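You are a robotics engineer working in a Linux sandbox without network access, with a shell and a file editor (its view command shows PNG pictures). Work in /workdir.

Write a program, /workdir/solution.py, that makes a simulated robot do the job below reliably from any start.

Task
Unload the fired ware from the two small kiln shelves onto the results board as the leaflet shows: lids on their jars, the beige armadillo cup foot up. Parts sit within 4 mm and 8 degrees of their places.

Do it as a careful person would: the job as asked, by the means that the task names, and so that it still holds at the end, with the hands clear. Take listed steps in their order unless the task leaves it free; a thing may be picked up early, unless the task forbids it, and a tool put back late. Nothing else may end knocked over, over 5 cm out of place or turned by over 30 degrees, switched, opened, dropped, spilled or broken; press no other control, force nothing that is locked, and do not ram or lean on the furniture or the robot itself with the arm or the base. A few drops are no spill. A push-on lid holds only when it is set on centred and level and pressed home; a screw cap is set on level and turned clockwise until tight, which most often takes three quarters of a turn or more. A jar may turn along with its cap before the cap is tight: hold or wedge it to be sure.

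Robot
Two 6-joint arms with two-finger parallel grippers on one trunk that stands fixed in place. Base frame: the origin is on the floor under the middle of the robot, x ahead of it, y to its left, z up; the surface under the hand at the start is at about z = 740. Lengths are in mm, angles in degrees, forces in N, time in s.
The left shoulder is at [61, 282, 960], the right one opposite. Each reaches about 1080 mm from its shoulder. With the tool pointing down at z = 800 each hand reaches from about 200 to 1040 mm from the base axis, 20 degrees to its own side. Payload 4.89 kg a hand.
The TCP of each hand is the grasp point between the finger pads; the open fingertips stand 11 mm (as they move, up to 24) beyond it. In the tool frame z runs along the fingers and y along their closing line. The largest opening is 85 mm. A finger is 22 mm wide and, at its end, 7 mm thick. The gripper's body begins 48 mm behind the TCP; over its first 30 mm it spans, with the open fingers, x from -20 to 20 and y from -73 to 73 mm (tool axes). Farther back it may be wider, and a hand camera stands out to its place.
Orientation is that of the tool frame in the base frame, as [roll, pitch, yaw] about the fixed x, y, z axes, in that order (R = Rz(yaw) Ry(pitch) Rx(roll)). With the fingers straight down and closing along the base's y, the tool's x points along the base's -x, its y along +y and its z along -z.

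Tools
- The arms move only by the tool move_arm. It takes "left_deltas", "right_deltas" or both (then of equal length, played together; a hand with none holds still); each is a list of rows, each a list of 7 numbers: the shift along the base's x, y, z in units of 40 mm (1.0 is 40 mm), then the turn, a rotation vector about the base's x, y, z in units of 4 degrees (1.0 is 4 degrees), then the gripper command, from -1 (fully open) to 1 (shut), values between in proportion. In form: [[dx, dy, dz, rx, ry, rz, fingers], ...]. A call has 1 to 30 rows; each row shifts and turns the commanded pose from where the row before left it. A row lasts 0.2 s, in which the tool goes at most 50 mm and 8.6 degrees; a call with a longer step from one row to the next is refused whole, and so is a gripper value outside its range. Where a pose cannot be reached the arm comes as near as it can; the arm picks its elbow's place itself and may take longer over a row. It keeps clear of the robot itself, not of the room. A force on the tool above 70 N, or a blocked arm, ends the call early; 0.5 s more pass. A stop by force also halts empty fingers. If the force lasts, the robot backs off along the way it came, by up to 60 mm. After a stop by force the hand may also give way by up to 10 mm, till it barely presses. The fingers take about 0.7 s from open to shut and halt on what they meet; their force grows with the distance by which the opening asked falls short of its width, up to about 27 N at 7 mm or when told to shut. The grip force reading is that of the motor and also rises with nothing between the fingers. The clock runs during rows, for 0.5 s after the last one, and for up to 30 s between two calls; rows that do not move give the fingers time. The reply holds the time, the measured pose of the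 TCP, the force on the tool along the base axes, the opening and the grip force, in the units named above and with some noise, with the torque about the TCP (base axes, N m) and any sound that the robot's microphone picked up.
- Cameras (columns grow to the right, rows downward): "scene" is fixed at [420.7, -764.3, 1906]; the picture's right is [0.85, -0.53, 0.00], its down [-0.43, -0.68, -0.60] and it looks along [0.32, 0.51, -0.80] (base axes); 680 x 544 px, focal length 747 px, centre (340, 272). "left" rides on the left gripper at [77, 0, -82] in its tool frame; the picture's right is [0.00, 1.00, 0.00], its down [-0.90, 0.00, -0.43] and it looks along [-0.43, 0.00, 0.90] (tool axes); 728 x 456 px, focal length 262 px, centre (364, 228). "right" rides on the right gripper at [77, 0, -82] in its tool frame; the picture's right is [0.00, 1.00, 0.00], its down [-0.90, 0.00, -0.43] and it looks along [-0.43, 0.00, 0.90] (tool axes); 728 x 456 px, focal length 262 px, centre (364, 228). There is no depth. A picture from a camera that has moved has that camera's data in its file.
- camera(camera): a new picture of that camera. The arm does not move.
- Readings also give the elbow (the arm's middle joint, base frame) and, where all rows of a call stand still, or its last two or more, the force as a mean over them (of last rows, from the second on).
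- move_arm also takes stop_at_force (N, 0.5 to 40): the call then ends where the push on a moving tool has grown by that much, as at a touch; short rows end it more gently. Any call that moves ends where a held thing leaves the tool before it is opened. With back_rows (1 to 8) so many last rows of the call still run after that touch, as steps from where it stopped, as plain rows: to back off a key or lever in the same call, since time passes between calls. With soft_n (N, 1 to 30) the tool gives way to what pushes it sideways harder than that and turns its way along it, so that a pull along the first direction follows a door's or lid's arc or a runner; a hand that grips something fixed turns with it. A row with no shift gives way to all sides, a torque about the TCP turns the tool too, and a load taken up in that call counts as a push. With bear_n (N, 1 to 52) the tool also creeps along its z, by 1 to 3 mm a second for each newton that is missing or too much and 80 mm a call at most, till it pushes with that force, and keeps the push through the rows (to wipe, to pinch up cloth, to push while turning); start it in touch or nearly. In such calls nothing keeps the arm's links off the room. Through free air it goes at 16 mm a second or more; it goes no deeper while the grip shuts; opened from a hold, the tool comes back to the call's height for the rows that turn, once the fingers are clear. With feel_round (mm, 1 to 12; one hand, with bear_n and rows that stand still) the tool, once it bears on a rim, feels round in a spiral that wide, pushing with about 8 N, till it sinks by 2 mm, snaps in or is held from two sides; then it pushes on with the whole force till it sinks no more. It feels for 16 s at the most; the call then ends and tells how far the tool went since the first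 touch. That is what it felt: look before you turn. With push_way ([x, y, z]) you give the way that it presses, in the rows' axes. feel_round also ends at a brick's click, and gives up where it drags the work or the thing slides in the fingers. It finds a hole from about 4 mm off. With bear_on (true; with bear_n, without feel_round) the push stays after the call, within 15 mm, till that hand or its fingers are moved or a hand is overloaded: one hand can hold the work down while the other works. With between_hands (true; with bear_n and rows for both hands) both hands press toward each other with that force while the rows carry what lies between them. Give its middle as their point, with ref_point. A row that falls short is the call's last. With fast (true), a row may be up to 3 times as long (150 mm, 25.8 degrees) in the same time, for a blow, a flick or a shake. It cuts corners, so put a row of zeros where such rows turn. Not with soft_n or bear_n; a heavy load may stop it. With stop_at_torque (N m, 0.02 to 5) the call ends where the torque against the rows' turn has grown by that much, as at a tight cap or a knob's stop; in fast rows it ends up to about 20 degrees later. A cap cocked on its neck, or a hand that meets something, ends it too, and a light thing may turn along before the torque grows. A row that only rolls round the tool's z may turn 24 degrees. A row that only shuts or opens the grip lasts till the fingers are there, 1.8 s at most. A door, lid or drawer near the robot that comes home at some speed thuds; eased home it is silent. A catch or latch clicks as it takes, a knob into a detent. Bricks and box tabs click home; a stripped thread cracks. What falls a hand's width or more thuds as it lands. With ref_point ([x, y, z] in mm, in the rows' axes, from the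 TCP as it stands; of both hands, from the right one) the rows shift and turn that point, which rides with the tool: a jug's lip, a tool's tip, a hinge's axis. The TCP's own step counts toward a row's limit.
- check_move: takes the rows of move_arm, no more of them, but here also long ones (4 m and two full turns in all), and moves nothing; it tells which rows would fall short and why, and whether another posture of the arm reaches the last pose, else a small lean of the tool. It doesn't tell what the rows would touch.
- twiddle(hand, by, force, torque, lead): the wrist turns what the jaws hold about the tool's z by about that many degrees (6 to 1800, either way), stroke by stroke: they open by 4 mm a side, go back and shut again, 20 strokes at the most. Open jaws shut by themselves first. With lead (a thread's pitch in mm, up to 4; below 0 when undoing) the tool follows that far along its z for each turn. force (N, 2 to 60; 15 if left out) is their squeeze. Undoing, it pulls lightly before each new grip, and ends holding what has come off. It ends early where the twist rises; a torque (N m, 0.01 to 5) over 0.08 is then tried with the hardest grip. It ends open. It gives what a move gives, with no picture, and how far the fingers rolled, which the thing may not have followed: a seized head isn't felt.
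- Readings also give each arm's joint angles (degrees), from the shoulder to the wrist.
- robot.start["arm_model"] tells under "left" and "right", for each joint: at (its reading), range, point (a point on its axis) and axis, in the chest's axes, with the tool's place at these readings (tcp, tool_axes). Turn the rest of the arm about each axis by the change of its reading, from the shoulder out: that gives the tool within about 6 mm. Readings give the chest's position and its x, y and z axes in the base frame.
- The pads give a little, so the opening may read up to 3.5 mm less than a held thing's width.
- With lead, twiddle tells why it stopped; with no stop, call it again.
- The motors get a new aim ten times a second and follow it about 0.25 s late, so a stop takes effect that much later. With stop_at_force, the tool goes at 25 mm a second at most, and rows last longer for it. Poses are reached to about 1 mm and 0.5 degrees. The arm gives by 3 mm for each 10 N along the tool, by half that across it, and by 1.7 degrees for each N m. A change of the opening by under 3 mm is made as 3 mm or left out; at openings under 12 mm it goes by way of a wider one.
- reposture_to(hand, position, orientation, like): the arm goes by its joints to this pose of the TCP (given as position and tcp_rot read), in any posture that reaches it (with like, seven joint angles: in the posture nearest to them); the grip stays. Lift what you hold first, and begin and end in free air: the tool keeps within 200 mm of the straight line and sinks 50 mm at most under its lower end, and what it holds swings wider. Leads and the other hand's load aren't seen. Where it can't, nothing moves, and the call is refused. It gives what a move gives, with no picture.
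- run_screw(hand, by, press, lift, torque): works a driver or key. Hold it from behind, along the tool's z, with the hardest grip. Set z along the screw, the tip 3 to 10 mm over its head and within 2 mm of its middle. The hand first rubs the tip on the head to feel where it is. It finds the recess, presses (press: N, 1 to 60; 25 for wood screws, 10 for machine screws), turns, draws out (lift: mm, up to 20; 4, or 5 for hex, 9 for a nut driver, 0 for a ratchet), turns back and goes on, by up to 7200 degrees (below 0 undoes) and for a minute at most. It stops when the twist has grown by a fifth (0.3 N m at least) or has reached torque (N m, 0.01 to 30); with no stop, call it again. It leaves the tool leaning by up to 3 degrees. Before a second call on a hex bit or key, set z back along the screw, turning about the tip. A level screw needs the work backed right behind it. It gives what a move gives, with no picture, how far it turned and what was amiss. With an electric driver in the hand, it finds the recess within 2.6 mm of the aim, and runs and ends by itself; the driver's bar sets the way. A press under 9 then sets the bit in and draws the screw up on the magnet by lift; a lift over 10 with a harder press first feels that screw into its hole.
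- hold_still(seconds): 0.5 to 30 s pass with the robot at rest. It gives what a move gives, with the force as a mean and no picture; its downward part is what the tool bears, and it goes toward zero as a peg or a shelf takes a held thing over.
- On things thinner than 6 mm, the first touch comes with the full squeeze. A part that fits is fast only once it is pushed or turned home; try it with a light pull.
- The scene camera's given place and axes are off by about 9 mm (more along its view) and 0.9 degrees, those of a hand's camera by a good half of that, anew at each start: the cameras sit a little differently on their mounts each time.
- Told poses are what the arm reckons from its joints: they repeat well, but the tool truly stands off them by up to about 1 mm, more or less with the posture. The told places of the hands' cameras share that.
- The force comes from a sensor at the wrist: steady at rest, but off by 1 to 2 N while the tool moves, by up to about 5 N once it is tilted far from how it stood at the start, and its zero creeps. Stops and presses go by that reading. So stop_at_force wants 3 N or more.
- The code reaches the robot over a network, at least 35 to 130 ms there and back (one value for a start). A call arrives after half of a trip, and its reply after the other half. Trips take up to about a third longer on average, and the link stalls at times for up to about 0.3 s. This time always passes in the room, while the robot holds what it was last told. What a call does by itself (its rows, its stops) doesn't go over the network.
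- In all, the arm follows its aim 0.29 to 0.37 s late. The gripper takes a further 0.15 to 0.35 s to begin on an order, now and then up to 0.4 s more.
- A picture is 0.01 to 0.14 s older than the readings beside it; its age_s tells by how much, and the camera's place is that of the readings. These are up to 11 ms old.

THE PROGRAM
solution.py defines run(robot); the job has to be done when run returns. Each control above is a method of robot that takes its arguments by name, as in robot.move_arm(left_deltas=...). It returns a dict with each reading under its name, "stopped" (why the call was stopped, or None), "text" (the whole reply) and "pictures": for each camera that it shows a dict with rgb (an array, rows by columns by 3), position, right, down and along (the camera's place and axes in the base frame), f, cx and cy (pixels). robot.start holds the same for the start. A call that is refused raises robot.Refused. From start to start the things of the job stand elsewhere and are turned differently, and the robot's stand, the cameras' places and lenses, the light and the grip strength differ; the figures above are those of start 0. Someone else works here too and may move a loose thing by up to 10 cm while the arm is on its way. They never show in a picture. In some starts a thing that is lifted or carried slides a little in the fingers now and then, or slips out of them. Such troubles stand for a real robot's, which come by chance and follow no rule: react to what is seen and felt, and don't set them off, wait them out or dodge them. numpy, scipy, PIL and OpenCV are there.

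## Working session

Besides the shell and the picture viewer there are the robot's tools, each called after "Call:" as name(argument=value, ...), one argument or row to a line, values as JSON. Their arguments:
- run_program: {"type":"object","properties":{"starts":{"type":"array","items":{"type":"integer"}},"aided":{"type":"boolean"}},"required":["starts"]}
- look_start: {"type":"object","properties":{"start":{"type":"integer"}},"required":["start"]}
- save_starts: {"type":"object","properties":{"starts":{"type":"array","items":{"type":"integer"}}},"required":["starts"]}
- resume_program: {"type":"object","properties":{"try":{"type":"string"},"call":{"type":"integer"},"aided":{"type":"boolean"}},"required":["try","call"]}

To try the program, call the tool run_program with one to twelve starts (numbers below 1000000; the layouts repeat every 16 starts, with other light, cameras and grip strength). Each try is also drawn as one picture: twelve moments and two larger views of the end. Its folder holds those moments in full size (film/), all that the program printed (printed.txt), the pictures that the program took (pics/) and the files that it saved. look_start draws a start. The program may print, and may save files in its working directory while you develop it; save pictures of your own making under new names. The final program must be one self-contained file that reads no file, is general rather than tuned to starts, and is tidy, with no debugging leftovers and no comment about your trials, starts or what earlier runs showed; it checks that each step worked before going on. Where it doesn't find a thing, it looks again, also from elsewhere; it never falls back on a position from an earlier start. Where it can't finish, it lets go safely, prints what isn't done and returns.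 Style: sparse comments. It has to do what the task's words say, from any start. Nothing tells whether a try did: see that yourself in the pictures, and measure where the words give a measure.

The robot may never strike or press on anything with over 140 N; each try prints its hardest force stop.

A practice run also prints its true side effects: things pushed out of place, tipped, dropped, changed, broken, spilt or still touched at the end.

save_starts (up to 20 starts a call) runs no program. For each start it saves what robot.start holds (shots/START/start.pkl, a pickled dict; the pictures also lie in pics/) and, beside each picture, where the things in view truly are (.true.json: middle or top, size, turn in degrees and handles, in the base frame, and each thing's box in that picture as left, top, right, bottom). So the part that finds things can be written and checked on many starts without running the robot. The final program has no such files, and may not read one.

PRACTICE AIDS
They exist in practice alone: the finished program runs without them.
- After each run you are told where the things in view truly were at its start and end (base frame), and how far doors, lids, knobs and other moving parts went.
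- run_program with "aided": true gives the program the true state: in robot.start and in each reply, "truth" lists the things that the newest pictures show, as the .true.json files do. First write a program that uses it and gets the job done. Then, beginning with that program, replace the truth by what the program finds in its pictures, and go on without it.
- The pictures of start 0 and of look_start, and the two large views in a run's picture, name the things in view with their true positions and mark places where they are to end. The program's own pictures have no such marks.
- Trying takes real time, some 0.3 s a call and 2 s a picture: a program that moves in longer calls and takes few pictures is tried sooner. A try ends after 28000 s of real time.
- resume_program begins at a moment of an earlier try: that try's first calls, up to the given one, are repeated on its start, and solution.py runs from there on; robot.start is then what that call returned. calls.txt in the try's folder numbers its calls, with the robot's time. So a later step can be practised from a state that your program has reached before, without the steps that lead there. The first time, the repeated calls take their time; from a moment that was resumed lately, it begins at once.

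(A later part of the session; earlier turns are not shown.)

View /workdir/tmp/m.png

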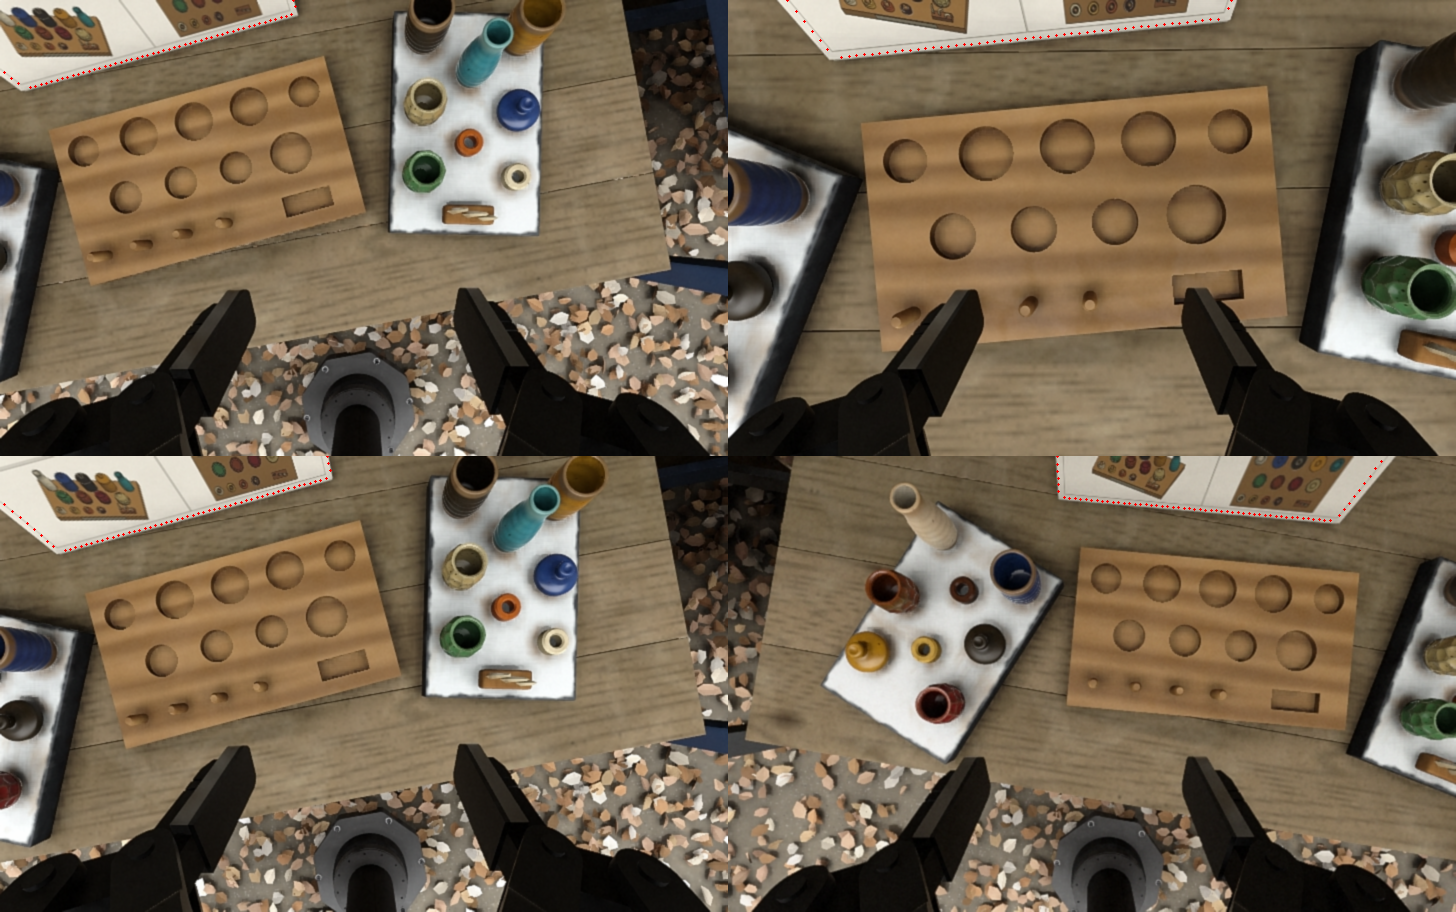

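```bash
cd /workdir; ls; ls src dev runs; wc -l src/*; cat dev/build.sh; cat src/10_base.py src/05_note.py src/20_shapes.py src/30_view.py
```

```text
dev
pics
runs
shots
solution.py
src
start0
tmp
dev:
ba.py
bench.py
bench_make.py
build.sh
events.py
final.py
held.py
held_make.py
lib.py
mini.py
rec.py
refine.py
refine2.py
replay.py
util.py

runs:
002_start0
003_start0
004_start0
005_start0
006_start1
006_start10
006_start11
006_start12
006_start2
006_start3
006_start4
006_start5
006_start6
006_start7
006_start8
006_start9
007_start0
008_start0
009_start1
009_start2
009_start3
009_start4
010_start10
010_start5
010_start6
010_start7
010_start8
010_start9

src:
05_note.py
10_base.py
20_shapes.py
30_view.py
35_find.py
40_arm.py
50_scene.py
60_plan.py
70_job.py
    7 src/05_note.py
   87 src/10_base.py
  171 src/20_shapes.py
  162 src/30_view.py
   56 src/35_find.py
  105 src/40_arm.py
  209 src/50_scene.py
  109 src/60_plan.py
  354 src/70_job.py
 1260 total
#!/bin/bash
cd /workdir; cat src/10_base.py src/05_note.py $(ls src/*.py | grep -v -e 05_ -e 10_) dev/rec.py > solution.py; python3 -c "import ast;ast.parse(open('solution.py').read())"; python3 -m pyflakes solution.py 2>/dev/null; wc -l solution.py
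"""Unloads two kiln shelves onto the results board in the order of the leaflet.

Lengths are in mm and angles in degrees. A pose is a pair (position, axes) in the base frame.
"""
from collections import namedtuple
from functools import lru_cache

import cv2
import numpy as np
from scipy.spatial import cKDTree
from scipy.spatial.transform import Rotation

UP = np.array([0.0, 0.0, 1.0])
SIDE = {"left": 1, "right": -1}
OTHER = {"left": "right", "right": "left"}


class Trouble(Exception):
    """A step did not work out."""


def turn(vector):
    return Rotation.from_rotvec(np.radians(vector)).as_matrix()


def turn_of(axes):
    return np.degrees(Rotation.from_matrix(axes).as_rotvec())


def yawed(angle):
    c, s = np.cos(np.radians(angle)), np.sin(np.radians(angle))
    return np.array([[c, -s, 0], [s, c, 0], [0, 0, 1]])


def yaw_of(axes):
    return np.degrees(np.arctan2(axes[1, 0], axes[0, 0]))


def wrap(angle):
    return (angle + 180) % 360 - 180


def norm(vectors):
    return np.linalg.norm(vectors, axis=-1)


def angle_between(a, b):
    return np.degrees(np.arctan2(norm(np.cross(a, b)), a @ b))


def swing(a, b):
    """The shortest turn that takes direction a to direction b."""
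    axis = np.cross(a, b)
    return axis / (norm(axis) + 1e-12) * angle_between(a, b)


def compose(a, b):
    return a[0] + (a[1] @ b[0][..., None])[..., 0], a[1] @ b[1]


def inverse(pose):
    return -pose[1].T @ pose[0], pose[1].T


def shifted(pose, by):
    return pose[0] + by, pose[1]


def apply(pose, points):
    return points @ np.swapaxes(pose[1], -1, -2) + (pose[0] if pose[0].ndim == 1 else pose[0][:, None])


def stacked(poses):
    return tuple(np.array(column) for column in zip(*poses))


def one_of(poses, index):
    return poses[0][index], poses[1][index]


def attitude(heading, lean):
    """Tool axes that point down and lean toward the heading, with the camera on the upper side."""
    return yawed(heading) @ turn([0, -lean, 0]) @ np.diag([1.0, -1.0, -1.0])


def grid(*axes):
    return np.stack(np.meshgrid(*axes, indexing="ij"), -1).reshape(-1, len(axes))


NOTES = []


def note(*a):
    NOTES.append(" ".join(str(np.round(x, 1) if isinstance(x, np.ndarray) else x) for x in a))


# The pads meet a shape at this height and width, go up to `depth` past it and stay between `low` and `high`.
Grip = namedtuple("Grip", "height width depth low high")


class Shape:
    """An outline of (radius, height) pairs swept round an axis, or round a small rectangle."""

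    def __init__(self, outline, creases, glaze, grips, core=(0, 0), extras=()):
        self.outline = np.array(outline, float)
        self.creases, self.glaze, self.grips = creases, glaze, grips
        self.core = np.array(core, float)
        self.extras = np.array(extras, float).reshape(-1, 3)
        self.radius, self.height = self.outline.max(0)
        self.extent = self.radius + norm(self.core)
        self.middle = UP * self.height / 2
        step = np.roll(self.outline, -1, 0) - self.outline
        self.normals = np.c_[step[:, 1], -step[:, 0]] / (norm(step)[:, None] + 1e-9)
        angles = np.radians(np.arange(0, 360, 7.5) + 3.75)
        outward = np.c_[np.cos(angles), np.sin(angles)]
        centres = np.sign(outward) * self.core
        if self.core.any():
            stations = []
            for k in range(0, 48, 3):
                if k % 12 == 0:
                    count = int(norm(centres[k] - centres[k - 1]) / 2.5)
                    side = np.round(outward[k])
                    stations += [(c, side) for c in np.linspace(centres[k - 1], centres[k], count)]
                stations.append((centres[k + 1], outward[k + 1]))
            centres, outward = np.array(stations).transpose(1, 0, 2)
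        self.centres, self.outward = centres, outward
        self.skin = self.sweep(self.outline)
        radii = self.outline[:, :1]
        self.spaced = (radii > 0) & (np.arange(len(centres)) % np.where(radii + norm(self.core) < 12, 2, 1) == 0)
        dense = [np.linspace(a, a + b, int(norm(b) / 2) + 2)[:-1] for a, b in zip(self.outline, step)]
        self.cloud = np.vstack([self.sweep(np.vstack(dense)).reshape(-1, 3), self.extras])
        self.hull = np.vstack([self.skin[:, ::2].reshape(-1, 3), self.extras])
        both = [np.round((self.outline * [s, 1] + [40, 5]) * 4).astype(np.int32) for s in (1, -1)]
        solid = np.zeros((400, 320), np.uint8)
        for half in both:
            cv2.fillPoly(solid, [half], 1)
        self.solid = cv2.erode(solid, np.ones((3, 3), np.uint8))[:, 160:] > 0

    def sweep(self, outline):
        flat = self.centres[None] + outline[:, 0, None, None] * self.outward[None]
        return np.dstack([flat, np.broadcast_to(outline[:, 1, None], flat.shape[:2])])

    def radial(self, points):
        return norm(np.maximum(abs(points[..., :2]) - self.core, 0))

    def in_sight(self, points, eye):
        ray = (eye - points) / norm(eye - points)[:, None]
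        probe = points[:, None] + ray[:, None] * np.arange(2, 2 * self.extent + self.height, 1.5)[:, None]
        r = np.minimum(self.radial(probe) * 4 + 0.5, 159).astype(int)
        z = np.clip((probe[..., 2] + 5) * 4 + 0.5, 0, 399).astype(int)
        return ~self.solid[z, r].any(1)

    def edges(self, eye):
        """Points and tangents of the outline and the creases that show from the eye."""
        ahead = ((eye[:2] - self.centres) * self.outward).sum(1)
        r, z = self.outline.T[:, :, None]
        facing = self.normals[:, :1] * (ahead - r) + self.normals[:, 1:] * (eye[2] - z)
        front = facing > 0
        before = np.roll(front, 1, 0)
        shown = front != before
        shown[self.creases] = (front | before)[self.creases]
        shown &= self.spaced
        points = [self.skin[shown]]
        along = np.c_[-self.outward[:, 1], self.outward[:, 0], np.zeros(len(ahead))]
        tangents = [along[np.nonzero(shown)[1]]]
        for j, k in zip(*np.nonzero(front[:-1] != np.roll(front, -1, 1)[:-1])):
            after = (k + 1) % len(ahead)
            share = facing[j, k] / (facing[j, k] - facing[j, after])
            low, high = self.skin[j:j + 2, k] * (1 - share) + self.skin[j:j + 2, after] * share
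            count = round(norm(high - low) / 3)
            if count and self.normals[j, 0] > 0:
                points.append(low + (high - low) * (np.arange(count)[:, None] + 0.5) / count)
                tangents.append(np.tile((high - low) / norm(high - low), (count, 1)))
        points, tangents = np.vstack(points), np.vstack(tangents)
        seen = self.in_sight(points, eye)
        return points[seen], tangents[seen]

    def glazed(self, eye):
        """Points of the coloured surface that show from the eye."""
        rows = np.array(self.glaze)
        points = self.sweep((self.outline[rows] + self.outline[rows + 1]) / 2)[:, ::2]
        lean = self.normals[rows]
        normals = np.dstack([lean[:, 0, None, None] * self.outward[None, ::2],
                             np.broadcast_to(lean[:, 1, None], points.shape[:2])])
        points = points[((eye - points) * normals).sum(2) > 0.15 * norm(eye - points)]
        return points[self.in_sight(points, eye)]


JAR = Shape([(0, 0), (21.8, 0), (24.4, 5.1), (26, 12), (27.5, 25), (27, 38), (27, 48.2), (27.1, 54), (24.9, 55.1),
             (22.8, 55), (22.3, 53), (23, 25), (20, 6), (0, 6)], [7, 9], [3, 4, 10, 11, 12],
            [Grip(38, 54.2, 10, 11, 52)])
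LID = Shape([(15.3, 0), (20.6, 0), (20.2, 7.6), (27.4, 7.4), (27.8, 12.3), (26.5, 14.4), (19.7, 18.3), (11.4, 20.3),
             (6.7, 21.3), (7.7, 23.9), (10.7, 27.7), (9.8, 30.1), (7.5, 31.5), (0, 31.5), (0, 9), (16.5, 9)],
            [0, 1], [3, 4, 5, 6, 7, 12, 14], [Grip(27.7, 21, 5, 23, 0)])
VASE = Shape([(0, 0), (15.4, 0), (20.3, 7), (22.6, 20), (23.1, 30), (21.2, 45), (17, 60), (14.3, 70), (16.7, 80),
              (15.2, 81.3), (12.2, 81.3), (10.7, 70), (18, 30), (14, 6), (0, 6)], [8], [2, 3, 4, 5, 6, 7, 9],
             [Grip(70, 32.7, 7.5, 11, 0)])
CUP = Shape([(0, 2), (9, 2), (9.7, 0), (12, 0), (14.7, 4.1), (24.3, 10.2), (25.3, 15), (26.4, 25.1), (25.5, 34.9),
             (22.6, 42.5), (22, 44.3), (18.7, 43.8), (17, 41.1), (22, 25), (18, 11), (0, 9)],
            [2, 3, 11], [5, 6, 7, 8, 9, 10], [Grip(25, 57.6, 10, 11, 33.5)],
            extras=[yawed(a) @ [29, 0, z] for a in range(0, 360, 6) for z in (18, 25, 32)])
RING = Shape([(8.4, 2.1), (10.3, 0), (15.1, 0), (17.7, 2.3), (17.9, 12.8), (15.5, 15), (10.2, 15), (8.3, 13.2)],
             [1, 6], [1, 2, 3, 4, 5], [Grip(8.5, 35.6, 6, 3, 12)])
PACK = Shape([(0, 0), (1, 0), (3, 1), (4, 3), (4, 16), (3, 18), (1, 19), (0, 19)], [], [3, 4, 5],
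             [Grip(15, 25, 6, 10.5, 0)], core=(28.5, 8.5),
             extras=[(-27, 4, 20), (-23, 3.6, 35), (-19, 4, 55), (-7, 0, 20), (-4, 0, 32), (5, 0, 42), (12, 0, 37),
                     (14, -4, 20), (22, -5, 33), (32, -4, 24)])


class Plate:
    """Something flat, known by the circles and rectangles on its top."""

    middle = np.zeros(3)

    def __init__(self, circles, rectangles):
        points, tangents = [], []
        for u, v, z, radius in circles:
            angles = np.linspace(0, 2 * np.pi, int(8 + 1.2 * radius), endpoint=False)
            outward = np.c_[np.cos(angles), np.sin(angles), 0 * angles]
            points.append([u, v, z] + radius * outward)
            tangents.append(np.cross(UP, outward))
        for u, v, half_u, half_v in rectangles:
            corners = [u, v, 0] + np.array([(-1, -1, 0), (1, -1, 0), (1, 1, 0), (-1, 1, 0)]) * [half_u, half_v, 0]
            for a, b in zip(corners, np.roll(corners, -1, 0)):
                points.append(np.linspace(a, b, int(6 + norm(b - a) / 9))[1:-1])
                tangents.append(np.tile((b - a) / norm(b - a), (len(points[-1]), 1)))
        self.points, self.tangents = np.vstack(points), np.vstack(tangents)
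        self.half = np.array(rectangles[0][2:], float)

    def edges(self, eye):
        return self.points, self.tangents


TABLE_TOP, BOARD_TOP, SHELF_TOP, RECESS_DEPTH = 740.0, 762.0, 765.0, 8.0
RECESSES = [(-160, 72, 21.9), (-80, 72, 27.1), (0, 72, 27.1), (80, 72, 27.1), (160, 72, 21.9),
            (-120, -6, 22.95), (-40, -6, 22.95), (40, -6, 22.95), (120, -6, 29.3)]
PEGS = [(u, -78) for u in (-165, -107, -49, 9)]
PEG_HEIGHT, PEG_RADIUS = 24.0, 7.0
SLOT = (125, -78, 34.6, 14.6)
BOARD = Plate([(u, v, 0, r) for u, v, r in RECESSES] + [(u, v, PEG_HEIGHT, 4.45) for u, v in PEGS],
              [(0, 0, 200, 113), SLOT])
SHELF = Plate([], [(0, 0, 102, 152)])

# In the leaflet's order: name, shape, tint (see View.tint) and place on the board (across, along, height).
WARE = [
    ("blue jar", JAR, (-0.11, -0.38, -1.5), (-80, 72, -RECESS_DEPTH)),
    ("black jar", JAR, (0.06, 0.12, -1.95), (0, 72, -RECESS_DEPTH)),
    ("amber jar", JAR, (0.23, 0.72, -1.5), (80, 72, -RECESS_DEPTH)),
    ("blue lid", LID, (-0.17, -0.46, -0.9), "blue jar"),
    ("black lid", LID, (0.06, 0.12, -1.25), "black jar"),
    ("amber lid", LID, (0.19, 0.71, -0.7), "amber jar"),
    ("white vase", VASE, (0.07, 0.17, -0.25), (-160, 72, -RECESS_DEPTH)),
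    ("teal vase", VASE, (-0.27, -0.17, -0.6), (160, 72, -RECESS_DEPTH)),
    ("green cup", CUP, (-0.16, 0.13, -0.7), (-120, -6, -RECESS_DEPTH)),
    ("rust cup", CUP, (0.28, 0.44, -1.0), (-40, -6, -RECESS_DEPTH)),
    ("red cup", CUP, (0.31, 0.28, -0.8), (40, -6, -RECESS_DEPTH)),
    ("beige cup", CUP, (0.06, 0.24, -0.35), (120, -6, CUP.height - RECESS_DEPTH)),
    ("cream ring", RING, (0.04, 0.13, 0.0), (*PEGS[0], 0)),
    ("yellow ring", RING, (0.13, 0.57, -0.35), (*PEGS[1], 0)),
    ("orange ring", RING, (0.37, 0.64, -0.75), (*PEGS[2], 0)),
    ("dark ring", RING, (0.27, 0.37, -1.35), (*PEGS[3], 0)),
    ("cone pack", PACK, (0.18, 0.36, -0.65), (*SLOT[:2], -RECESS_DEPTH)),
]
FOOT_UP = ["beige cup"]
LID_SEAT = 47.5


CAMERA_LEAN = 25.44
CAMERA = (np.array([77.0, 0.0, -82.0]), turn([0, -CAMERA_LEAN, 0]) @ yawed(90))
TINT_AXES = np.array([[1, -1, 0], [1, 1, -2], [1, 1, 1]]) / [[2 ** 0.5], [6 ** 0.5], [3]]
BOARD_COLOUR = np.array([0.74, 0.57, 0.39])


def tip_length(width):
    return np.sqrt(57.5 ** 2 - (width / 2 - 5.5) ** 2) - 33


def gripper_blocks(width):
    """Convex blocks of the gripper in the tool frame, each with four corners at either end."""
    y, z = width / 2, tip_length(width)
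    knuckle = np.interp(width, [0, 85], [50, 69])
    spans = [((11, y, y + 7.5, z), (11, y, y + 14, z - 9)),
             ((11, y, y + 14, z - 9), (11, y, y + 16, z - 37)),
             ((13, y, y + 16, z - 37), (19, y, y + 32, z - 46)),
             ((19, y, y + 32, z - 46), (19, 6, knuckle, -78))]
    blocks = []
    for side in (1, -1):
        for ends in spans:
            blocks.append([[(sx * x, side * b, h) for sx in (-1, 1) for b in (inner, outer)]
                           for x, inner, outer, h in ends])
    blocks.append([[(sx * x, sy * b, h) for sx in (-1, 1) for sy in (-1, 1)]
                   for x, b, h in ((30, 18, -62), (37, 30, -80))])
    return np.array(blocks, float)


@lru_cache(None)
def gripper_cloud(width):
    """Points on the gripper, its camera and the wrist behind it, in the tool frame."""
    camera = [[(x, y, z) for x in (40, 108) for y in (-32, 32)] for z in (-62, -120)]
    clouds = [[(42 * np.cos(a), 42 * np.sin(a), z) for a in np.arange(20) * np.pi / 10 for z in range(-200, -79, 12)]]
    for block in [*gripper_blocks(width), np.array(camera, float)]:
        corners = block.reshape(2, 2, 2, 3)
        spacing = 4 if block[..., 2].max() > -5 else 8
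        sizes = [norm(np.diff(corners, axis=k)).max() for k in range(3)]
        shares = grid(*[np.linspace(0, 1, int(size / spacing) + 2) for size in sizes])
        weights = [np.c_[1 - share, share] for share in shares[(shares % 1 == 0).any(1)].T]
        clouds.append(np.einsum("ni,nj,nk,ijkd->nd", *weights, corners))
    return np.vstack(clouds)


class View:
    """A picture from a hand's camera, placed by the hand's pose and the camera's mount."""

    def __init__(self, picture, tool, mount, width, white=np.full(3, 200.0)):
        self.tool, self.width, self.white = tool, width, white
        self.focal = picture["f"]
        self.centre = np.array([picture["cx"], picture["cy"]]) - 0.5
        self.rgb = cv2.GaussianBlur(picture["rgb"].astype(np.float32), (0, 0), 0.7)
        self.tone = 16 * np.sqrt(self.rgb + 4)
        dx, dy = (cv2.Sobel(self.tone, cv2.CV_32F, a, 1 - a, scale=0.125) for a in (1, 0))
        xx, yy, xy = ((a * b).sum(2) for a, b in ((dx, dx), (dy, dy), (dx, dy)))
        tensor = cv2.GaussianBlur(np.dstack([xx - yy, 2 * xy, xx + yy]), (0, 0), 0.6)
        self.grains = {0.0: tensor[..., :2] / (tensor[..., 2:] + 30)}
        self.mount_at(mount)

    def mount_at(self, mount):
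        self.eye, self.axes = compose(self.tool, mount)
        self.free = np.ones(self.rgb.shape[:2], np.uint8)
        for block in gripper_blocks(self.width):
            self.cover(self.free, apply(self.tool, block.reshape(-1, 3)), 5)

    def project(self, points):
        local = (points - self.eye) @ self.axes
        return local[..., :2] / np.maximum(local[..., 2:], 1) * self.focal + self.centre

    def cover(self, mask, points, margin):
        hull = cv2.convexHull(np.clip(self.project(points), -3000, 3000).round().astype(np.int32))
        cv2.fillConvexPoly(mask, hull, 0)
        cv2.polylines(mask, [hull], True, 0, 2 * margin)

    @staticmethod
    def sample(image, pixels, how=cv2.INTER_LINEAR):
        flat = pixels.reshape(-1, 2).astype(np.float32)
        rows = np.pad(flat, ((0, 512 - len(flat) % 512), (0, 0))).reshape(-1, 512, 2)
        values = cv2.remap(image, rows, None, how).reshape(rows.size // 2, -1)[:len(flat)]
        return values.reshape(pixels.shape[:-1] + image.shape[2:])

    def open_at(self, pixels, mask):
        inside = (abs(pixels - self.centre) < self.centre - 4).all(-1)
        return inside & (self.sample(mask, pixels, cv2.INTER_NEAREST) > 0)

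    def colours(self, points, mask):
        pixels = self.project(points)
        return self.sample(self.rgb, pixels)[self.open_at(pixels, mask)]

    def tints(self, points, mask):
        """Red against green, yellow against blue, and brightness, as logarithms of the share of white."""
        return np.log(self.colours(points, mask) / self.white + 0.04) @ TINT_AXES.T

    def trace(self, points, tangents):
        """Pixels of edge points, and the edges' normals there."""
        pixels = self.project(points)
        along = self.project(points + 0.1 * tangents) - pixels
        along /= norm(along)[..., None] + 1e-9
        return pixels, along[..., ::-1] * [1, -1]

    def agreement(self, pixels, normals, blur):
        """From -1 to 1: how far the picture has an edge of that direction at each pixel."""
        x, y = normals[..., 0], normals[..., 1]
        if blur not in self.grains:
            self.grains[blur] = cv2.GaussianBlur(self.grains[0.0], (0, 0), blur)
        grain = self.sample(self.grains[blur], pixels)
        return grain[..., 0] * (x * x - y * y) + grain[..., 1] * 2 * x * y

    def snap(self, points, tangents, reach, mask):
        """Edge points that show, their misses in pixels, and the misses' slopes by position."""
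        pixels, normals = self.trace(points, tangents)
        steps = np.arange(-reach - 0.5, reach + 0.6, 0.25)
        line = pixels[:, None] + normals[:, None] * steps[:, None]
        along = (normals[:, ::-1] * [-1, 1])[:, None]
        tone = sum(self.sample(self.tone, line + k * along) for k in (-1, 0, 1)) / 3
        rise = norm(tone[:, 4:] - tone[:, :-4])
        peak = np.zeros(rise.shape, bool)
        peak[:, 1:-1] = (rise[:, 1:-1] >= rise[:, :-2]) & (rise[:, 1:-1] > rise[:, 2:]) & (rise[:, 1:-1] > 3.5)
        best = (peak * np.sqrt(rise) * np.exp(-(steps[2:-2] / reach) ** 2)).argmax(1)
        good = peak.any(1) & self.open_at(pixels, mask)
        local = (points - self.eye) @ self.axes
        slope = np.c_[normals, -(normals * local[:, :2]).sum(1) / local[:, 2]] * self.focal / local[:, 2:]
        return points[good], steps[2:-2][best][good], (slope @ self.axes.T)[good]


def edges_at(shape, pose, view):
    points, tangents = shape.edges(apply(inverse(pose), view.eye))
    return apply(pose, points), tangents @ pose[1].T


def motion_slopes(points, slopes, about):
    return np.c_[slopes, np.radians(np.cross(points - about, slopes))]


def moved(pose, step, about):
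    axes = turn(step[3:])
    return about + axes @ (pose[0] - about) + step[:3], axes @ pose[1]


def robust_step(rows, misses, scale, spread, drift):
    """A least-squares step that discounts stray edges and keeps the total drift within its spread."""
    step = np.zeros(len(spread))
    for _ in range(4):
        weights = 1 / (1 + ((misses - rows @ step) / scale) ** 2) / scale ** 2 / 4
        step = np.linalg.solve((rows.T * weights) @ rows + np.diag(spread ** -2.0),
                               (rows.T * weights) @ misses - drift / spread ** 2)
    return step


def fit(shape, pose, sights, spread, reaches=(3, 2, 1.5, 1.5), frame=np.eye(3)):
    """Refines a pose against (view, mask) pairs; spread is its freedom along and about the frame's axes."""
    drift, spread = np.zeros(6), np.array(spread, float)
    into = np.kron(np.eye(2), frame)
    for reach in reaches:
        about = apply(pose, shape.middle)
        found = [view.snap(*edges_at(shape, pose, view), reach, mask) for view, mask in sights]
        points, misses, slopes = (np.concatenate(column) for column in zip(*found))
        step = robust_step(motion_slopes(points, slopes, about) @ into, misses, reach / 3, spread, drift)
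        drift += step
        pose = moved(pose, into @ step, about)
    return pose
```

```bash
cd /workdir; cat src/35_find.py src/40_arm.py
```

```text
def scan(shape, pose, sights, offsets=np.zeros((1, 3)), blur=0.0):
    """How well the edges in (view, mask) pairs agree with the shape, at the pose shifted by each offset."""
    agreed, shown, total = 0, 0, 1
    for view, mask in sights:
        points, tangents = edges_at(shape, pose, view)
        every = 1 + len(points) * (len(offsets) > 1) // 110
        points, tangents = points[::every], tangents[::every]
        pixels = view.project(points + offsets[:, None])
        free = view.open_at(pixels, mask)
        agreed += (view.agreement(pixels, view.trace(points, tangents)[1], blur) * free).sum(1)
        shown += free.sum(1)
        total += len(points)
    return agreed / np.maximum(shown, 0.4 * total)


def share_shown(shape, pose, view, mask):
    return view.open_at(view.project(edges_at(shape, pose, view)[0]), mask).mean()


def find_plate(plate, sights, centre, span, yaws):
    """The best level pose of a plate within the span round a centre, and its score."""
    offsets = grid(*[np.arange(-span, span + 1, 6)] * 2, [0])
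    scores = np.array([scan(plate, (centre, yawed(yaw)), sights, offsets, 2.5) for yaw in yaws])
    found = []
    for k in np.argsort(-scores.max(1))[:4]:
        pose = centre + offsets[scores[k].argmax()], yawed(yaws[k])
        pose = fit(plate, pose, sights, [10, 10, 4, 1e-3, 1e-3, 4], (6, 4, 3, 2, 1.5))
        found.append((scan(plate, pose, sights)[0], pose))
    return max(found, key=lambda pair: pair[0])


def calibrate(board, views):
    """Fits the board's pose and the cameras' mounts together to views of the board, listed by hand."""
    spread = np.array([20, 20, 0.03, 0.01, 0.01, 5] + [4, 4, 6, 0.5, 0.5, 0.5] * len(views))
    board = np.r_[board[0][:2], BOARD_TOP], board[1]
    drift, mounts = np.zeros(len(spread)), dict.fromkeys(views, CAMERA)
    for reach in (14, 10, 7, 5, 3, 2, 1.5, 1.5):
        rows, misses = [], []
        for k, hand in enumerate(views):
            for view in views[hand]:
                points, miss, slopes = view.snap(*edges_at(BOARD, board, view), reach, view.free)
                row = np.zeros((len(miss), len(spread)))
                row[:, :6] = motion_slopes(points, slopes, board[0])
                row[:, 6 * k + 6:6 * k + 12] = -motion_slopes(points, slopes, view.eye) @ np.kron(np.eye(2), view.axes)
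                rows.append(row)
                misses.append(miss)
        step = robust_step(np.vstack(rows), np.concatenate(misses), reach / 3, spread, drift)
        drift += step
        board = moved(board, step[:6], board[0])
        for hand, change in zip(views, step[6:].reshape(-1, 6)):
            mounts[hand] = compose(mounts[hand], (change[:3], turn(change[3:])))
            for view in views[hand]:
                view.mount_at(mounts[hand])
    return board, mounts


STILL = [0.0] * 6


def posture(hand, tool):
    """For tool poses: the arm's stretch, the wrist's roll and bend, and the middles of the wrist's housings."""
    position, axes = tool
    base = np.array([60, 420 * SIDE[hand], 960])
    wrist = position - 242 * axes[..., 2]
    out = wrist - base
    heading = np.arctan2(out[..., 1], out[..., 0]) + SIDE[hand] * np.arcsin(133.3 / np.maximum(norm(out[..., :2]), 134))
    across = np.stack([-np.sin(heading), np.cos(heading), 0 * heading], -1)
    link = np.cross(axes[..., 2], across)
    bend = norm(link)
    link /= bend[..., None] + 1e-9
    knuckle = wrist - 100 * link
    forearm = knuckle + SIDE[hand] * 133.3 * across
    roll = np.degrees(np.arctan2(-(axes[..., 1] * link).sum(-1), -(axes[..., 0] * link).sum(-1)))
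    return norm(forearm - base), roll, bend, np.stack([wrist, knuckle, forearm], -2)


def between(hand, start, end, shares):
    """Poses on the straight way between two, rolling the way round that keeps the wrist inside its range."""
    lean = swing(start[1][:, 2], end[1][:, 2])
    twist = yaw_of((turn(lean) @ start[1]).T @ end[1])

    def along(part):
        axes = turn(np.outer(part, lean)) @ start[1] @ turn(np.outer(part, UP * twist))
        return start[0] + np.outer(part, end[0] - start[0]), axes

    rolls = posture(hand, along(np.linspace(0, 1, 24)))[1]
    twist += 360 * round((np.unwrap(rolls, period=360)[-1] - rolls[-1]) / 360)
    return along(shares), np.hypot(norm(lean), twist)


def viewpoint(point, heading, lean, distance):
    """The tool pose from which the camera has the point clear above the fingers."""
    axes = attitude(heading, lean)
    sight = CAMERA[1] @ turn([16, 0, 0]) @ UP
    return point - axes @ (CAMERA[0] + distance * sight), axes


class Arm:
    """One arm with its gripper and camera. Both arms share the newest readings."""

    def __init__(self, robot, hand, readings):
        self.robot, self.hand, self.readings = robot, hand, readings
        self.side = SIDE[hand]
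        self.mount, self.white = CAMERA, np.full(3, 200.0)
        self.opening = 85.0
        self.rest = np.array([620.0, 400 * self.side, 1020]), attitude(25 * self.side, 20)

    def read(self, name):
        return np.array(self.readings[f"{self.hand}_{name}"], float)

    @property
    def tool(self):
        return self.read("position"), Rotation.from_euler("xyz", self.read("tcp_rot"), degrees=True).as_matrix()

    @property
    def width(self):
        return float(self.read("gripper_width"))

    def look(self):
        picture = self.robot.camera(camera=self.hand)["pictures"][self.hand]
        return View(picture, self.tool, self.mount, self.width, self.white)

    def play(self, rows, **options):
        """Plays rows of shifts and turns; tells why they were stopped, if they were."""
        fingers = float(np.clip(1 - self.opening / 42.5, -1, 1))
        for k in range(0, len(rows), 30):
            deltas = [[float(value) for value in row] + [fingers] for row in rows[k:k + 30]]
            self.readings.update(self.robot.move_arm(**{self.hand + "_deltas": deltas}, **options))
            if self.readings["stopped"]:
                return self.readings["stopped"]
        return None

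    def rows_through(self, poses, step):
        rows = []
        for start, end in zip([self.tool] + poses, poses):
            angle = between(self.hand, start, end, [1.0])[1]
            count = int(np.ceil(max(norm(end[0] - start[0]) / step, angle / 8.2, 1e-3)))
            if count == 1 and end is not poses[-1] and norm(end[0] - start[0]) + angle < 1:
                shares = np.array([0, 1.0])
            else:
                shares = np.r_[0, np.arange(count) + 0.5, count] / count
            positions, axes = between(self.hand, start, end, shares)[0]
            turns = turn_of(axes[1:] @ axes[:-1].transpose(0, 2, 1))
            rows += np.c_[np.diff(positions, axis=0) / 40, turns / 4].tolist() + [STILL]
        return rows

    def go(self, *poses, step=45):
        stopped = self.play(self.rows_through(list(poses), step))
        position, axes = self.tool
        if stopped or norm(position - poses[-1][0]) > 4 or norm(turn_of(axes @ poses[-1][1].T)) > 3:
            raise Trouble(f"the {self.hand} hand did not arrive ({stopped or 'it fell short'})")

    def feel(self, pose, force):
        """Goes slowly to the pose; tells whether it met something on the way."""
        return bool(self.play(self.rows_through([pose], 5)[:-1], stop_at_force=force))

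    def set_fingers(self, opening):
        self.opening = opening
        self.play([STILL] * 3)
```

```bash
cd /workdir; cat src/50_scene.py src/60_plan.py
```

```text
FOUND = 0.45
CONE_TINT = np.array([0.04, 0.15, -0.2])
CONE_POINTS = np.vstack([np.linspace(PACK.extras[k], PACK.extras[k + 1], 5) for k in (0, 1, 3, 4, 5, 7, 8)])


def standing_spread(shape):
    return [4, 4, 0.05, 0.05, 0.05, 6 if shape is PACK else 0.05]


def cones_first(pose, sights):
    """Of the pack's two ways round, the one in which its pale cones show where they should."""
    def paleness(way):
        tints = np.vstack([view.tints(apply(way, CONE_POINTS), mask) for view, mask in sights])
        return np.exp(-0.5 * norm((tints - CONE_TINT) / [0.05, 0.07, 0.3]) ** 2).sum()

    ways = [pose, (pose[0], pose[1] @ yawed(180))]
    note("paleness", [(round(yaw_of(way[1])), round(paleness(way), 1)) for way in ways])
    return max(ways, key=paleness)


class Part:
    def __init__(self, name, shape, tint, place):
        self.name, self.shape, self.tint, self.place = name, shape, np.array(tint), place
        self.rests = None
        self.arm = self.grip = None

    @property
    def pose(self):
        return self.rests if self.arm is None else compose(self.arm.tool, self.grip)

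    @property
    def middle(self):
        return apply(self.pose, self.shape.middle)

    def strangeness(self, pose, sights, shade):
        """How unlike this part's colour the pictures are at the pose, in standard deviations."""
        tints = np.vstack([view.tints(apply(pose, self.shape.glazed(apply(inverse(pose), view.eye))), mask)
                           for view, mask in sights])
        if len(tints) < 5:
            return 3.0
        miss, depth = np.median(tints, 0) - self.tint, norm(self.tint[:2])
        hue = self.tint[:2] / depth
        spread = np.array([0.05 + 0.2 * depth, 0.035, max(shade, 0.5 * (self.shape is JAR))])
        return norm(np.array([miss[:2] @ hue, miss[0] * hue[1] - miss[1] * hue[0], miss[2]]) / spread)

    def match(self, pose, sights, shade=0.25):
        """How well the pictures show this part at the pose, by its edges and its colour."""
        penalty = np.interp(self.strangeness(pose, sights, shade), [0, 1.5, 7], [0, 0.03, 0.45])
        return scan(self.shape, pose, sights)[0] - penalty


class Relief:
    """The heights of everything on the table, grown by several margins."""

    CORNER, CELL, SIZE = np.array([300.0, -900.0]), 2.0, (500, 900)
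    MARGINS = (2, 4, 6, 10, 14)

    def __init__(self, plates, clouds):
        ground = np.full(self.SIZE, TABLE_TOP, np.float32)
        for half, pose, top in plates:
            corners = apply(pose, np.array([(-1, -1, 0), (1, -1, 0), (1, 1, 0), (-1, 1, 0)]) * np.r_[half, 0])
            cv2.fillConvexPoly(ground, np.column_stack(self.cells(corners)[::-1]).astype(np.int32), top)
        ware = np.zeros(self.SIZE, np.float32)
        for cloud in clouds:
            np.maximum.at(ware, self.cells(cloud), cloud[:, 2])
        self.layers = []
        for margin in self.MARGINS:
            disc = cv2.getStructuringElement(cv2.MORPH_ELLIPSE, (margin + 1,) * 2)
            self.layers.append(np.maximum(cv2.dilate(ground, disc) + 2, cv2.dilate(ware, disc) + margin))

    @classmethod
    def cells(cls, points):
        index = np.clip((points[..., :2] - cls.CORNER) / cls.CELL + 0.5, 0, np.array(cls.SIZE) - 1).astype(int)
        return index[..., 0], index[..., 1]

    def lifts(self, clouds):
        """For each margin, how far each cloud of points has to rise to keep it."""
        cells = np.ravel_multi_index(self.cells(clouds), self.SIZE)
        return np.array([(layer.take(cells) - clouds[..., 2]).max(-1) for layer in self.layers])


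class Scene:
    """What is known about the board, the shelves and the ware."""

    def __init__(self):
        self.board, self.shelves = None, []
        self.parts = {entry[0]: Part(*entry) for entry in WARE}

    def standing(self):
        return [part for part in self.parts.values() if part.rests is not None]

    def lost(self):
        return [part for part in self.parts.values() if part.pose is None]

    def relief(self, without=None):
        plates = [(BOARD.half, self.board, BOARD_TOP)] + [(SHELF.half + 3, pose, SHELF_TOP) for pose in self.shelves]
        peg = np.array([yawed(a) @ [r, 0, PEG_HEIGHT] for a in range(0, 360, 20) for r in (0, 3.5, PEG_RADIUS)])
        clouds = [apply(self.board, peg + [u, v, 0]) for u, v in PEGS]
        return Relief(plates, clouds + [apply(part.pose, part.shape.cloud) for part in self.standing()
                                        if part is not without])

    def ground(self, points):
        heights = np.full(len(points), TABLE_TOP)
        for plate, pose, top in [(BOARD, self.board, BOARD_TOP)] + [(SHELF, pose, SHELF_TOP) for pose in self.shelves]:
            heights[(abs(apply(inverse(pose), points)[:, :2]) < plate.half + 2).all(1)] = top
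        return heights

    def goal(self, part):
        if isinstance(part.place, str):
            return self.parts[part.place].pose[0] + UP * LID_SEAT, self.board[1]
        return compose(self.board, (np.array(part.place, float), turn([180 * (part.name in FOOT_UP), 0, 0])))

    def sight(self, view, part=None):
        """The view with the mask of its pixels in which no other part stands in front of this one."""
        mask = view.free.copy()
        depth = np.inf if part is None else norm(part.middle - view.eye)
        for other in self.parts.values():
            if other is not part and other.pose is not None and norm(other.middle - view.eye) < depth:
                if (other.middle - view.eye) @ view.axes[:, 2] > 45:
                    view.cover(mask, apply(other.pose, other.shape.hull), 3)
        return view, mask

    def move_board(self, pose):
        """Takes a new pose of the board; what stands on it goes along."""
        pose = np.r_[pose[0][:2], BOARD_TOP], yawed(yaw_of(pose[1]))
        for part in self.standing():
            on_board = compose(inverse(self.board), part.pose)
            if (abs(on_board[0][:2]) < BOARD.half).all():
                part.rests = compose(pose, on_board)
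        self.board = pose

    def follow_board(self, view):
        """Refines the board's pose; tells whether the view agrees with it."""
        sight = self.sight(view)
        shown = share_shown(BOARD, self.board, *sight)
        if shown < 0.1:
            return True
        pose = fit(BOARD, self.board, [sight], [1.5, 1.5, 0.01, 0.001, 0.001, 0.3], (4, 2.5, 1.5))
        score = scan(BOARD, pose, [sight])[0] * max(1, 0.4 / shown)
        note("board %.2f shown %.2f" % (score, shown), pose[0] - self.board[0])
        if score > 0.4:
            self.move_board(pose)
        return score > 0.4

    def refit(self, part, view, spread, span=8):
        """The pose of a standing part near the one known, and how well the view shows it there."""
        sights = [self.sight(view, part)]
        offsets = grid(*[np.arange(-span, span + 1, 2)] * 2, [0])
        scores = scan(part.shape, part.pose, sights, offsets, 1.0) - 0.004 * norm(offsets)
        pose = fit(part.shape, shifted(part.pose, offsets[scores.argmax()]), sights, spread)
        return pose, part.match(pose, sights, shade=0.8)

    def check_others(self, view, but=None):
        """Counts as lost those parts that the view should show clearly and does not."""
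        for part in self.standing():
            if part is not but and norm(part.middle - view.eye) < 380 and view.eye[2] - part.middle[2] > 80:
                if share_shown(part.shape, part.pose, *self.sight(view, part)) > 0.75:
                    score = self.refit(part, view, standing_spread(part.shape), 4)[1]
                    score < 0.45 and note("weak", part.name, "%.2f" % score)
                    if score < 0.25:
                        part.rests = None

    def follow_grip(self, part, view):
        """Finds how a held part lies in the fingers; tells how well the view shows it."""
        shape, sights, axes = part.shape, [(view, view.free)], view.tool[1]
        offsets = grid(np.arange(-15, 16, 1.5), [0], np.arange(-15, 16, 1.5))
        pivot = apply(view.tool, UP * 12)
        options = []
        for angle in range(-45, 46, 5):
            pose = moved(part.pose, np.r_[0, 0, 0, axes[:, 1] * angle], pivot)
            scores = scan(shape, pose, sights, offsets @ axes.T, 1.5) - 0.004 * norm(offsets) - 0.002 * abs(angle)
            options.append((scores.max(), shifted(pose, axes @ offsets[scores.argmax()])))
        options.sort(key=lambda option: -option[0])
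        poses = [fit(shape, pose, sights, [3, 1, 3, 2, 4, 2], (5, 3, 2, 2), axes) for _, pose in options[:3]]
        scores = [scan(shape, pose, sights)[0] for pose in poses]
        best = poses[int(np.argmax(scores))]
        note("grip %.2f" % max(scores), (apply(best, shape.middle) - part.middle) @ axes,
             swing(part.pose[1][:, 2], best[1][:, 2]) @ axes)
        return max(scores)

    def hunt(self, spots, views):
        """Looks for the lost parts among the spots on the ground."""
        spots = np.c_[spots[:, :2], self.ground(spots)]
        blocks = np.unique(spots[:, :2] // 60, axis=0, return_inverse=True)[1].ravel()
        for least in (0.6, FOUND):
            sights = [self.sight(view) for view in views]
            found = []
            for shape in dict.fromkeys(part.shape for part in self.lost()):
                rests = [yawed(a) for a in range(0, 180, 10)] if shape is PACK else [np.eye(3)]
                peaks = []
                for block in range(blocks.max() + 1):
                    here = spots[blocks == block]
                    centre = here.mean(0)
                    for axes in rests:
                        scores = scan(shape, (centre, axes), sights, here - centre, 1.0)
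                        peaks.append((scores.max(), here[scores.argmax()], axes))
                peaks.sort(key=lambda peak: -peak[0])
                for _, position, axes in peaks[:10]:
                    pose = fit(shape, (position, axes), sights, standing_spread(shape))
                    found += [(part.match(pose, sights), part, pose) for part in self.lost() if part.shape is shape]
            for score, part, pose in sorted(found, key=lambda entry: -entry[0]):
                middle = apply(pose, part.shape.middle)
                free = all(norm(middle - other.middle) > part.shape.radius + other.shape.radius - 8
                           for other in self.standing())
                score > 0.35 and free and part.pose is None and note("   hunt", part.name, "%.2f" % score, pose[0], free, part.pose is None)
                if score > least and part.pose is None and free:
                    part.rests = cones_first(pose, sights) if part.shape is PACK else pose


PLAY = 13.0
BALL = np.array([90 * turn([0, tilt, 0])[:, 2] @ yawed(a) for tilt in (110, 135, 160) for a in range(0, 360, 30)])

# Tool poses in a part's frame that differ only by a turn about the part's axis.
Grasps = namedtuple("Grasps", "lean width poses cost")


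@lru_cache(None)
def grasps_of(shape):
    headings = (0, 180) if shape is PACK else range(0, 360, 6)
    spins = np.zeros((len(headings), 3)), np.array([yawed(heading) for heading in headings])
    result = []
    for grip in shape.grips:
        for lean in range(-175, 181, 5):
            sin, cos = np.sin(np.radians(lean)), np.cos(np.radians(lean))
            room = grip.height - grip.low if cos > 0 else grip.high - grip.height
            depth, aside = grip.depth, 0.0
            if abs(cos) > 0.5 and room < 20:
                aside = min(5, 14 * abs(sin))
                depth = min(depth, (room - (11 - aside) * abs(sin)) / abs(cos))
            if depth > 1.5:
                axes = attitude(0, lean)
                position = UP * grip.height + axes @ [aside * np.sign(sin * cos), 0, depth - tip_length(grip.width)]
                result.append(Grasps(lean, grip.width, compose(spins, (position, axes)), 0.7 * max(0, 4.5 - depth)))
    return result


def body_of(hand, tools, cloud):
    housings = posture(hand, tools)[3]
    return np.hstack([apply(tools, cloud), (housings[:, :, None] + BALL).reshape(len(housings), -1, 3)])


def rate(hand, tools, opening, relief, most_lean=70):
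    """The cost of tool poses that are reached from above; infinite for those out of reach or in the way of things."""
    stretch, roll, bend, _ = posture(hand, tools)
    stretch = np.maximum(stretch, posture(hand, shifted(tools, UP * np.maximum(930 - tools[0][:, 2:], 20)))[0])
    lean = np.degrees(np.arccos(np.clip(-tools[1][:, 2, 2], -1, 1))) * np.where(tools[1][:, 2, 0] < -0.01, -1, 1)
    cost = (np.maximum(stretch - 775, 0) / 15 + abs(roll + 140 * SIDE[hand]) / 150 + np.maximum(abs(roll) - 155, 0) / 15
            + abs(lean - 15) / 15 + np.clip(-lean / 10, 0, 2) + 3 * np.maximum(0.7 - bend, 0))
    usable = (stretch < 808) & (abs(roll) < 168) & (bend > 0.45) & (abs(lean) <= most_lean)
    cost[~usable] = np.inf
    if usable.any():
        kept = (relief.lifts(body_of(hand, one_of(tools, usable), gripper_cloud(round(opening)))) <= 0).sum(0)
        cost[usable] += np.array([np.inf, 7, 3, 1.2, 0.4, 0])[kept]
    return cost


Transfer = namedtuple("Transfer", "cost hand grasp width")
NO_TRANSFER = Transfer(np.inf, None, None, None)


def costs_at(hand, shape, pose, relief):
    """For a part at this pose, the cost of each grasp."""
    return [rate(hand, compose(pose, grasps.poses), grasps.width + PLAY, relief) for grasps in grasps_of(shape)]


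def best_transfer(hand, shape, at_start, at_end):
    best = NO_TRANSFER
    for grasps, start, end in zip(grasps_of(shape), at_start, at_end):
        costs = start + (end if shape is PACK else end.min()) + grasps.cost
        if costs.min() < best.cost:
            best = Transfer(costs.min(), hand, one_of(grasps.poses, costs.argmin()), grasps.width)
    return best


def best_landing(part, target, relief, most_lean=70):
    """The cheapest tool pose that has the held part at the target, and its cost."""
    spins = [0] if part.shape is PACK else range(0, 360, 4)
    poses = np.tile(target[0], (len(spins), 1)), np.array([target[1] @ yawed(spin) for spin in spins])
    tools = compose(poses, inverse(part.grip))
    costs = rate(part.arm.hand, tools, part.arm.width + PLAY, relief, most_lean)
    return one_of(tools, costs.argmin()), costs.min()


Meeting = namedtuple("Meeting", "cost giver grasp width")


def best_meeting(hand, shape, grip, width, onward, centre, relief):
    """Where the hand that has this grip holds a part out, and how the other takes it from the far end.

    onward has the other hand's cost of going on from each set of grasps.
    """
    giver = cKDTree(apply(inverse(grip), np.vstack([gripper_cloud(round(width + more)) for more in (0, PLAY)])))
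    options = []
    for grasps, later in zip(grasps_of(shape), onward):
        if np.isfinite(later) and 20 <= min(abs(grasps.lean), 180 - abs(grasps.lean)) <= 35:
            clouds = apply(grasps.poses, gripper_cloud(round(grasps.width + PLAY))[::2])
            clear = giver.query(clouds, distance_upper_bound=12)[0].min(1) > 11
            options.append((grasps, later + grasps.cost + np.where(clear, 0, np.inf)))
    count = len(options[0][1]) if options else 0
    spins = np.zeros((count, 3)), np.array([yawed(360 * k / count) for k in range(count)])
    best = Meeting(np.inf, None, None, None)
    for height, heading, rise in grid([60, 80, 100, 130, 160], [60, 75, 90, 105, 120], [-15, 0, 15]):
        if height / 12 > best.cost or not options:
            break
        toward = -np.sign(grip[1][2, 2]) * SIDE[hand]
        axes = yawed(heading * toward) @ turn([0, 90 + rise, 0])
        pose = centre + UP * height - axes @ shape.middle, axes
        tools = compose(compose(pose, spins), inverse(grip))
        giving = rate(hand, tools, width + PLAY, relief, 85) + height / 12
        for grasps, later in options:
            taking = rate(OTHER[hand], compose(pose, grasps.poses), grasps.width + PLAY, relief, 85)
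            costs = giving[:, None] + later + taking[np.add.outer(range(count), range(count)) % count]
            spin, way = np.unravel_index(costs.argmin(), costs.shape)
            if costs[spin, way] < best.cost:
                best = Meeting(costs[spin, way], one_of(tools, spin), one_of(grasps.poses, way), grasps.width)
    return best
```

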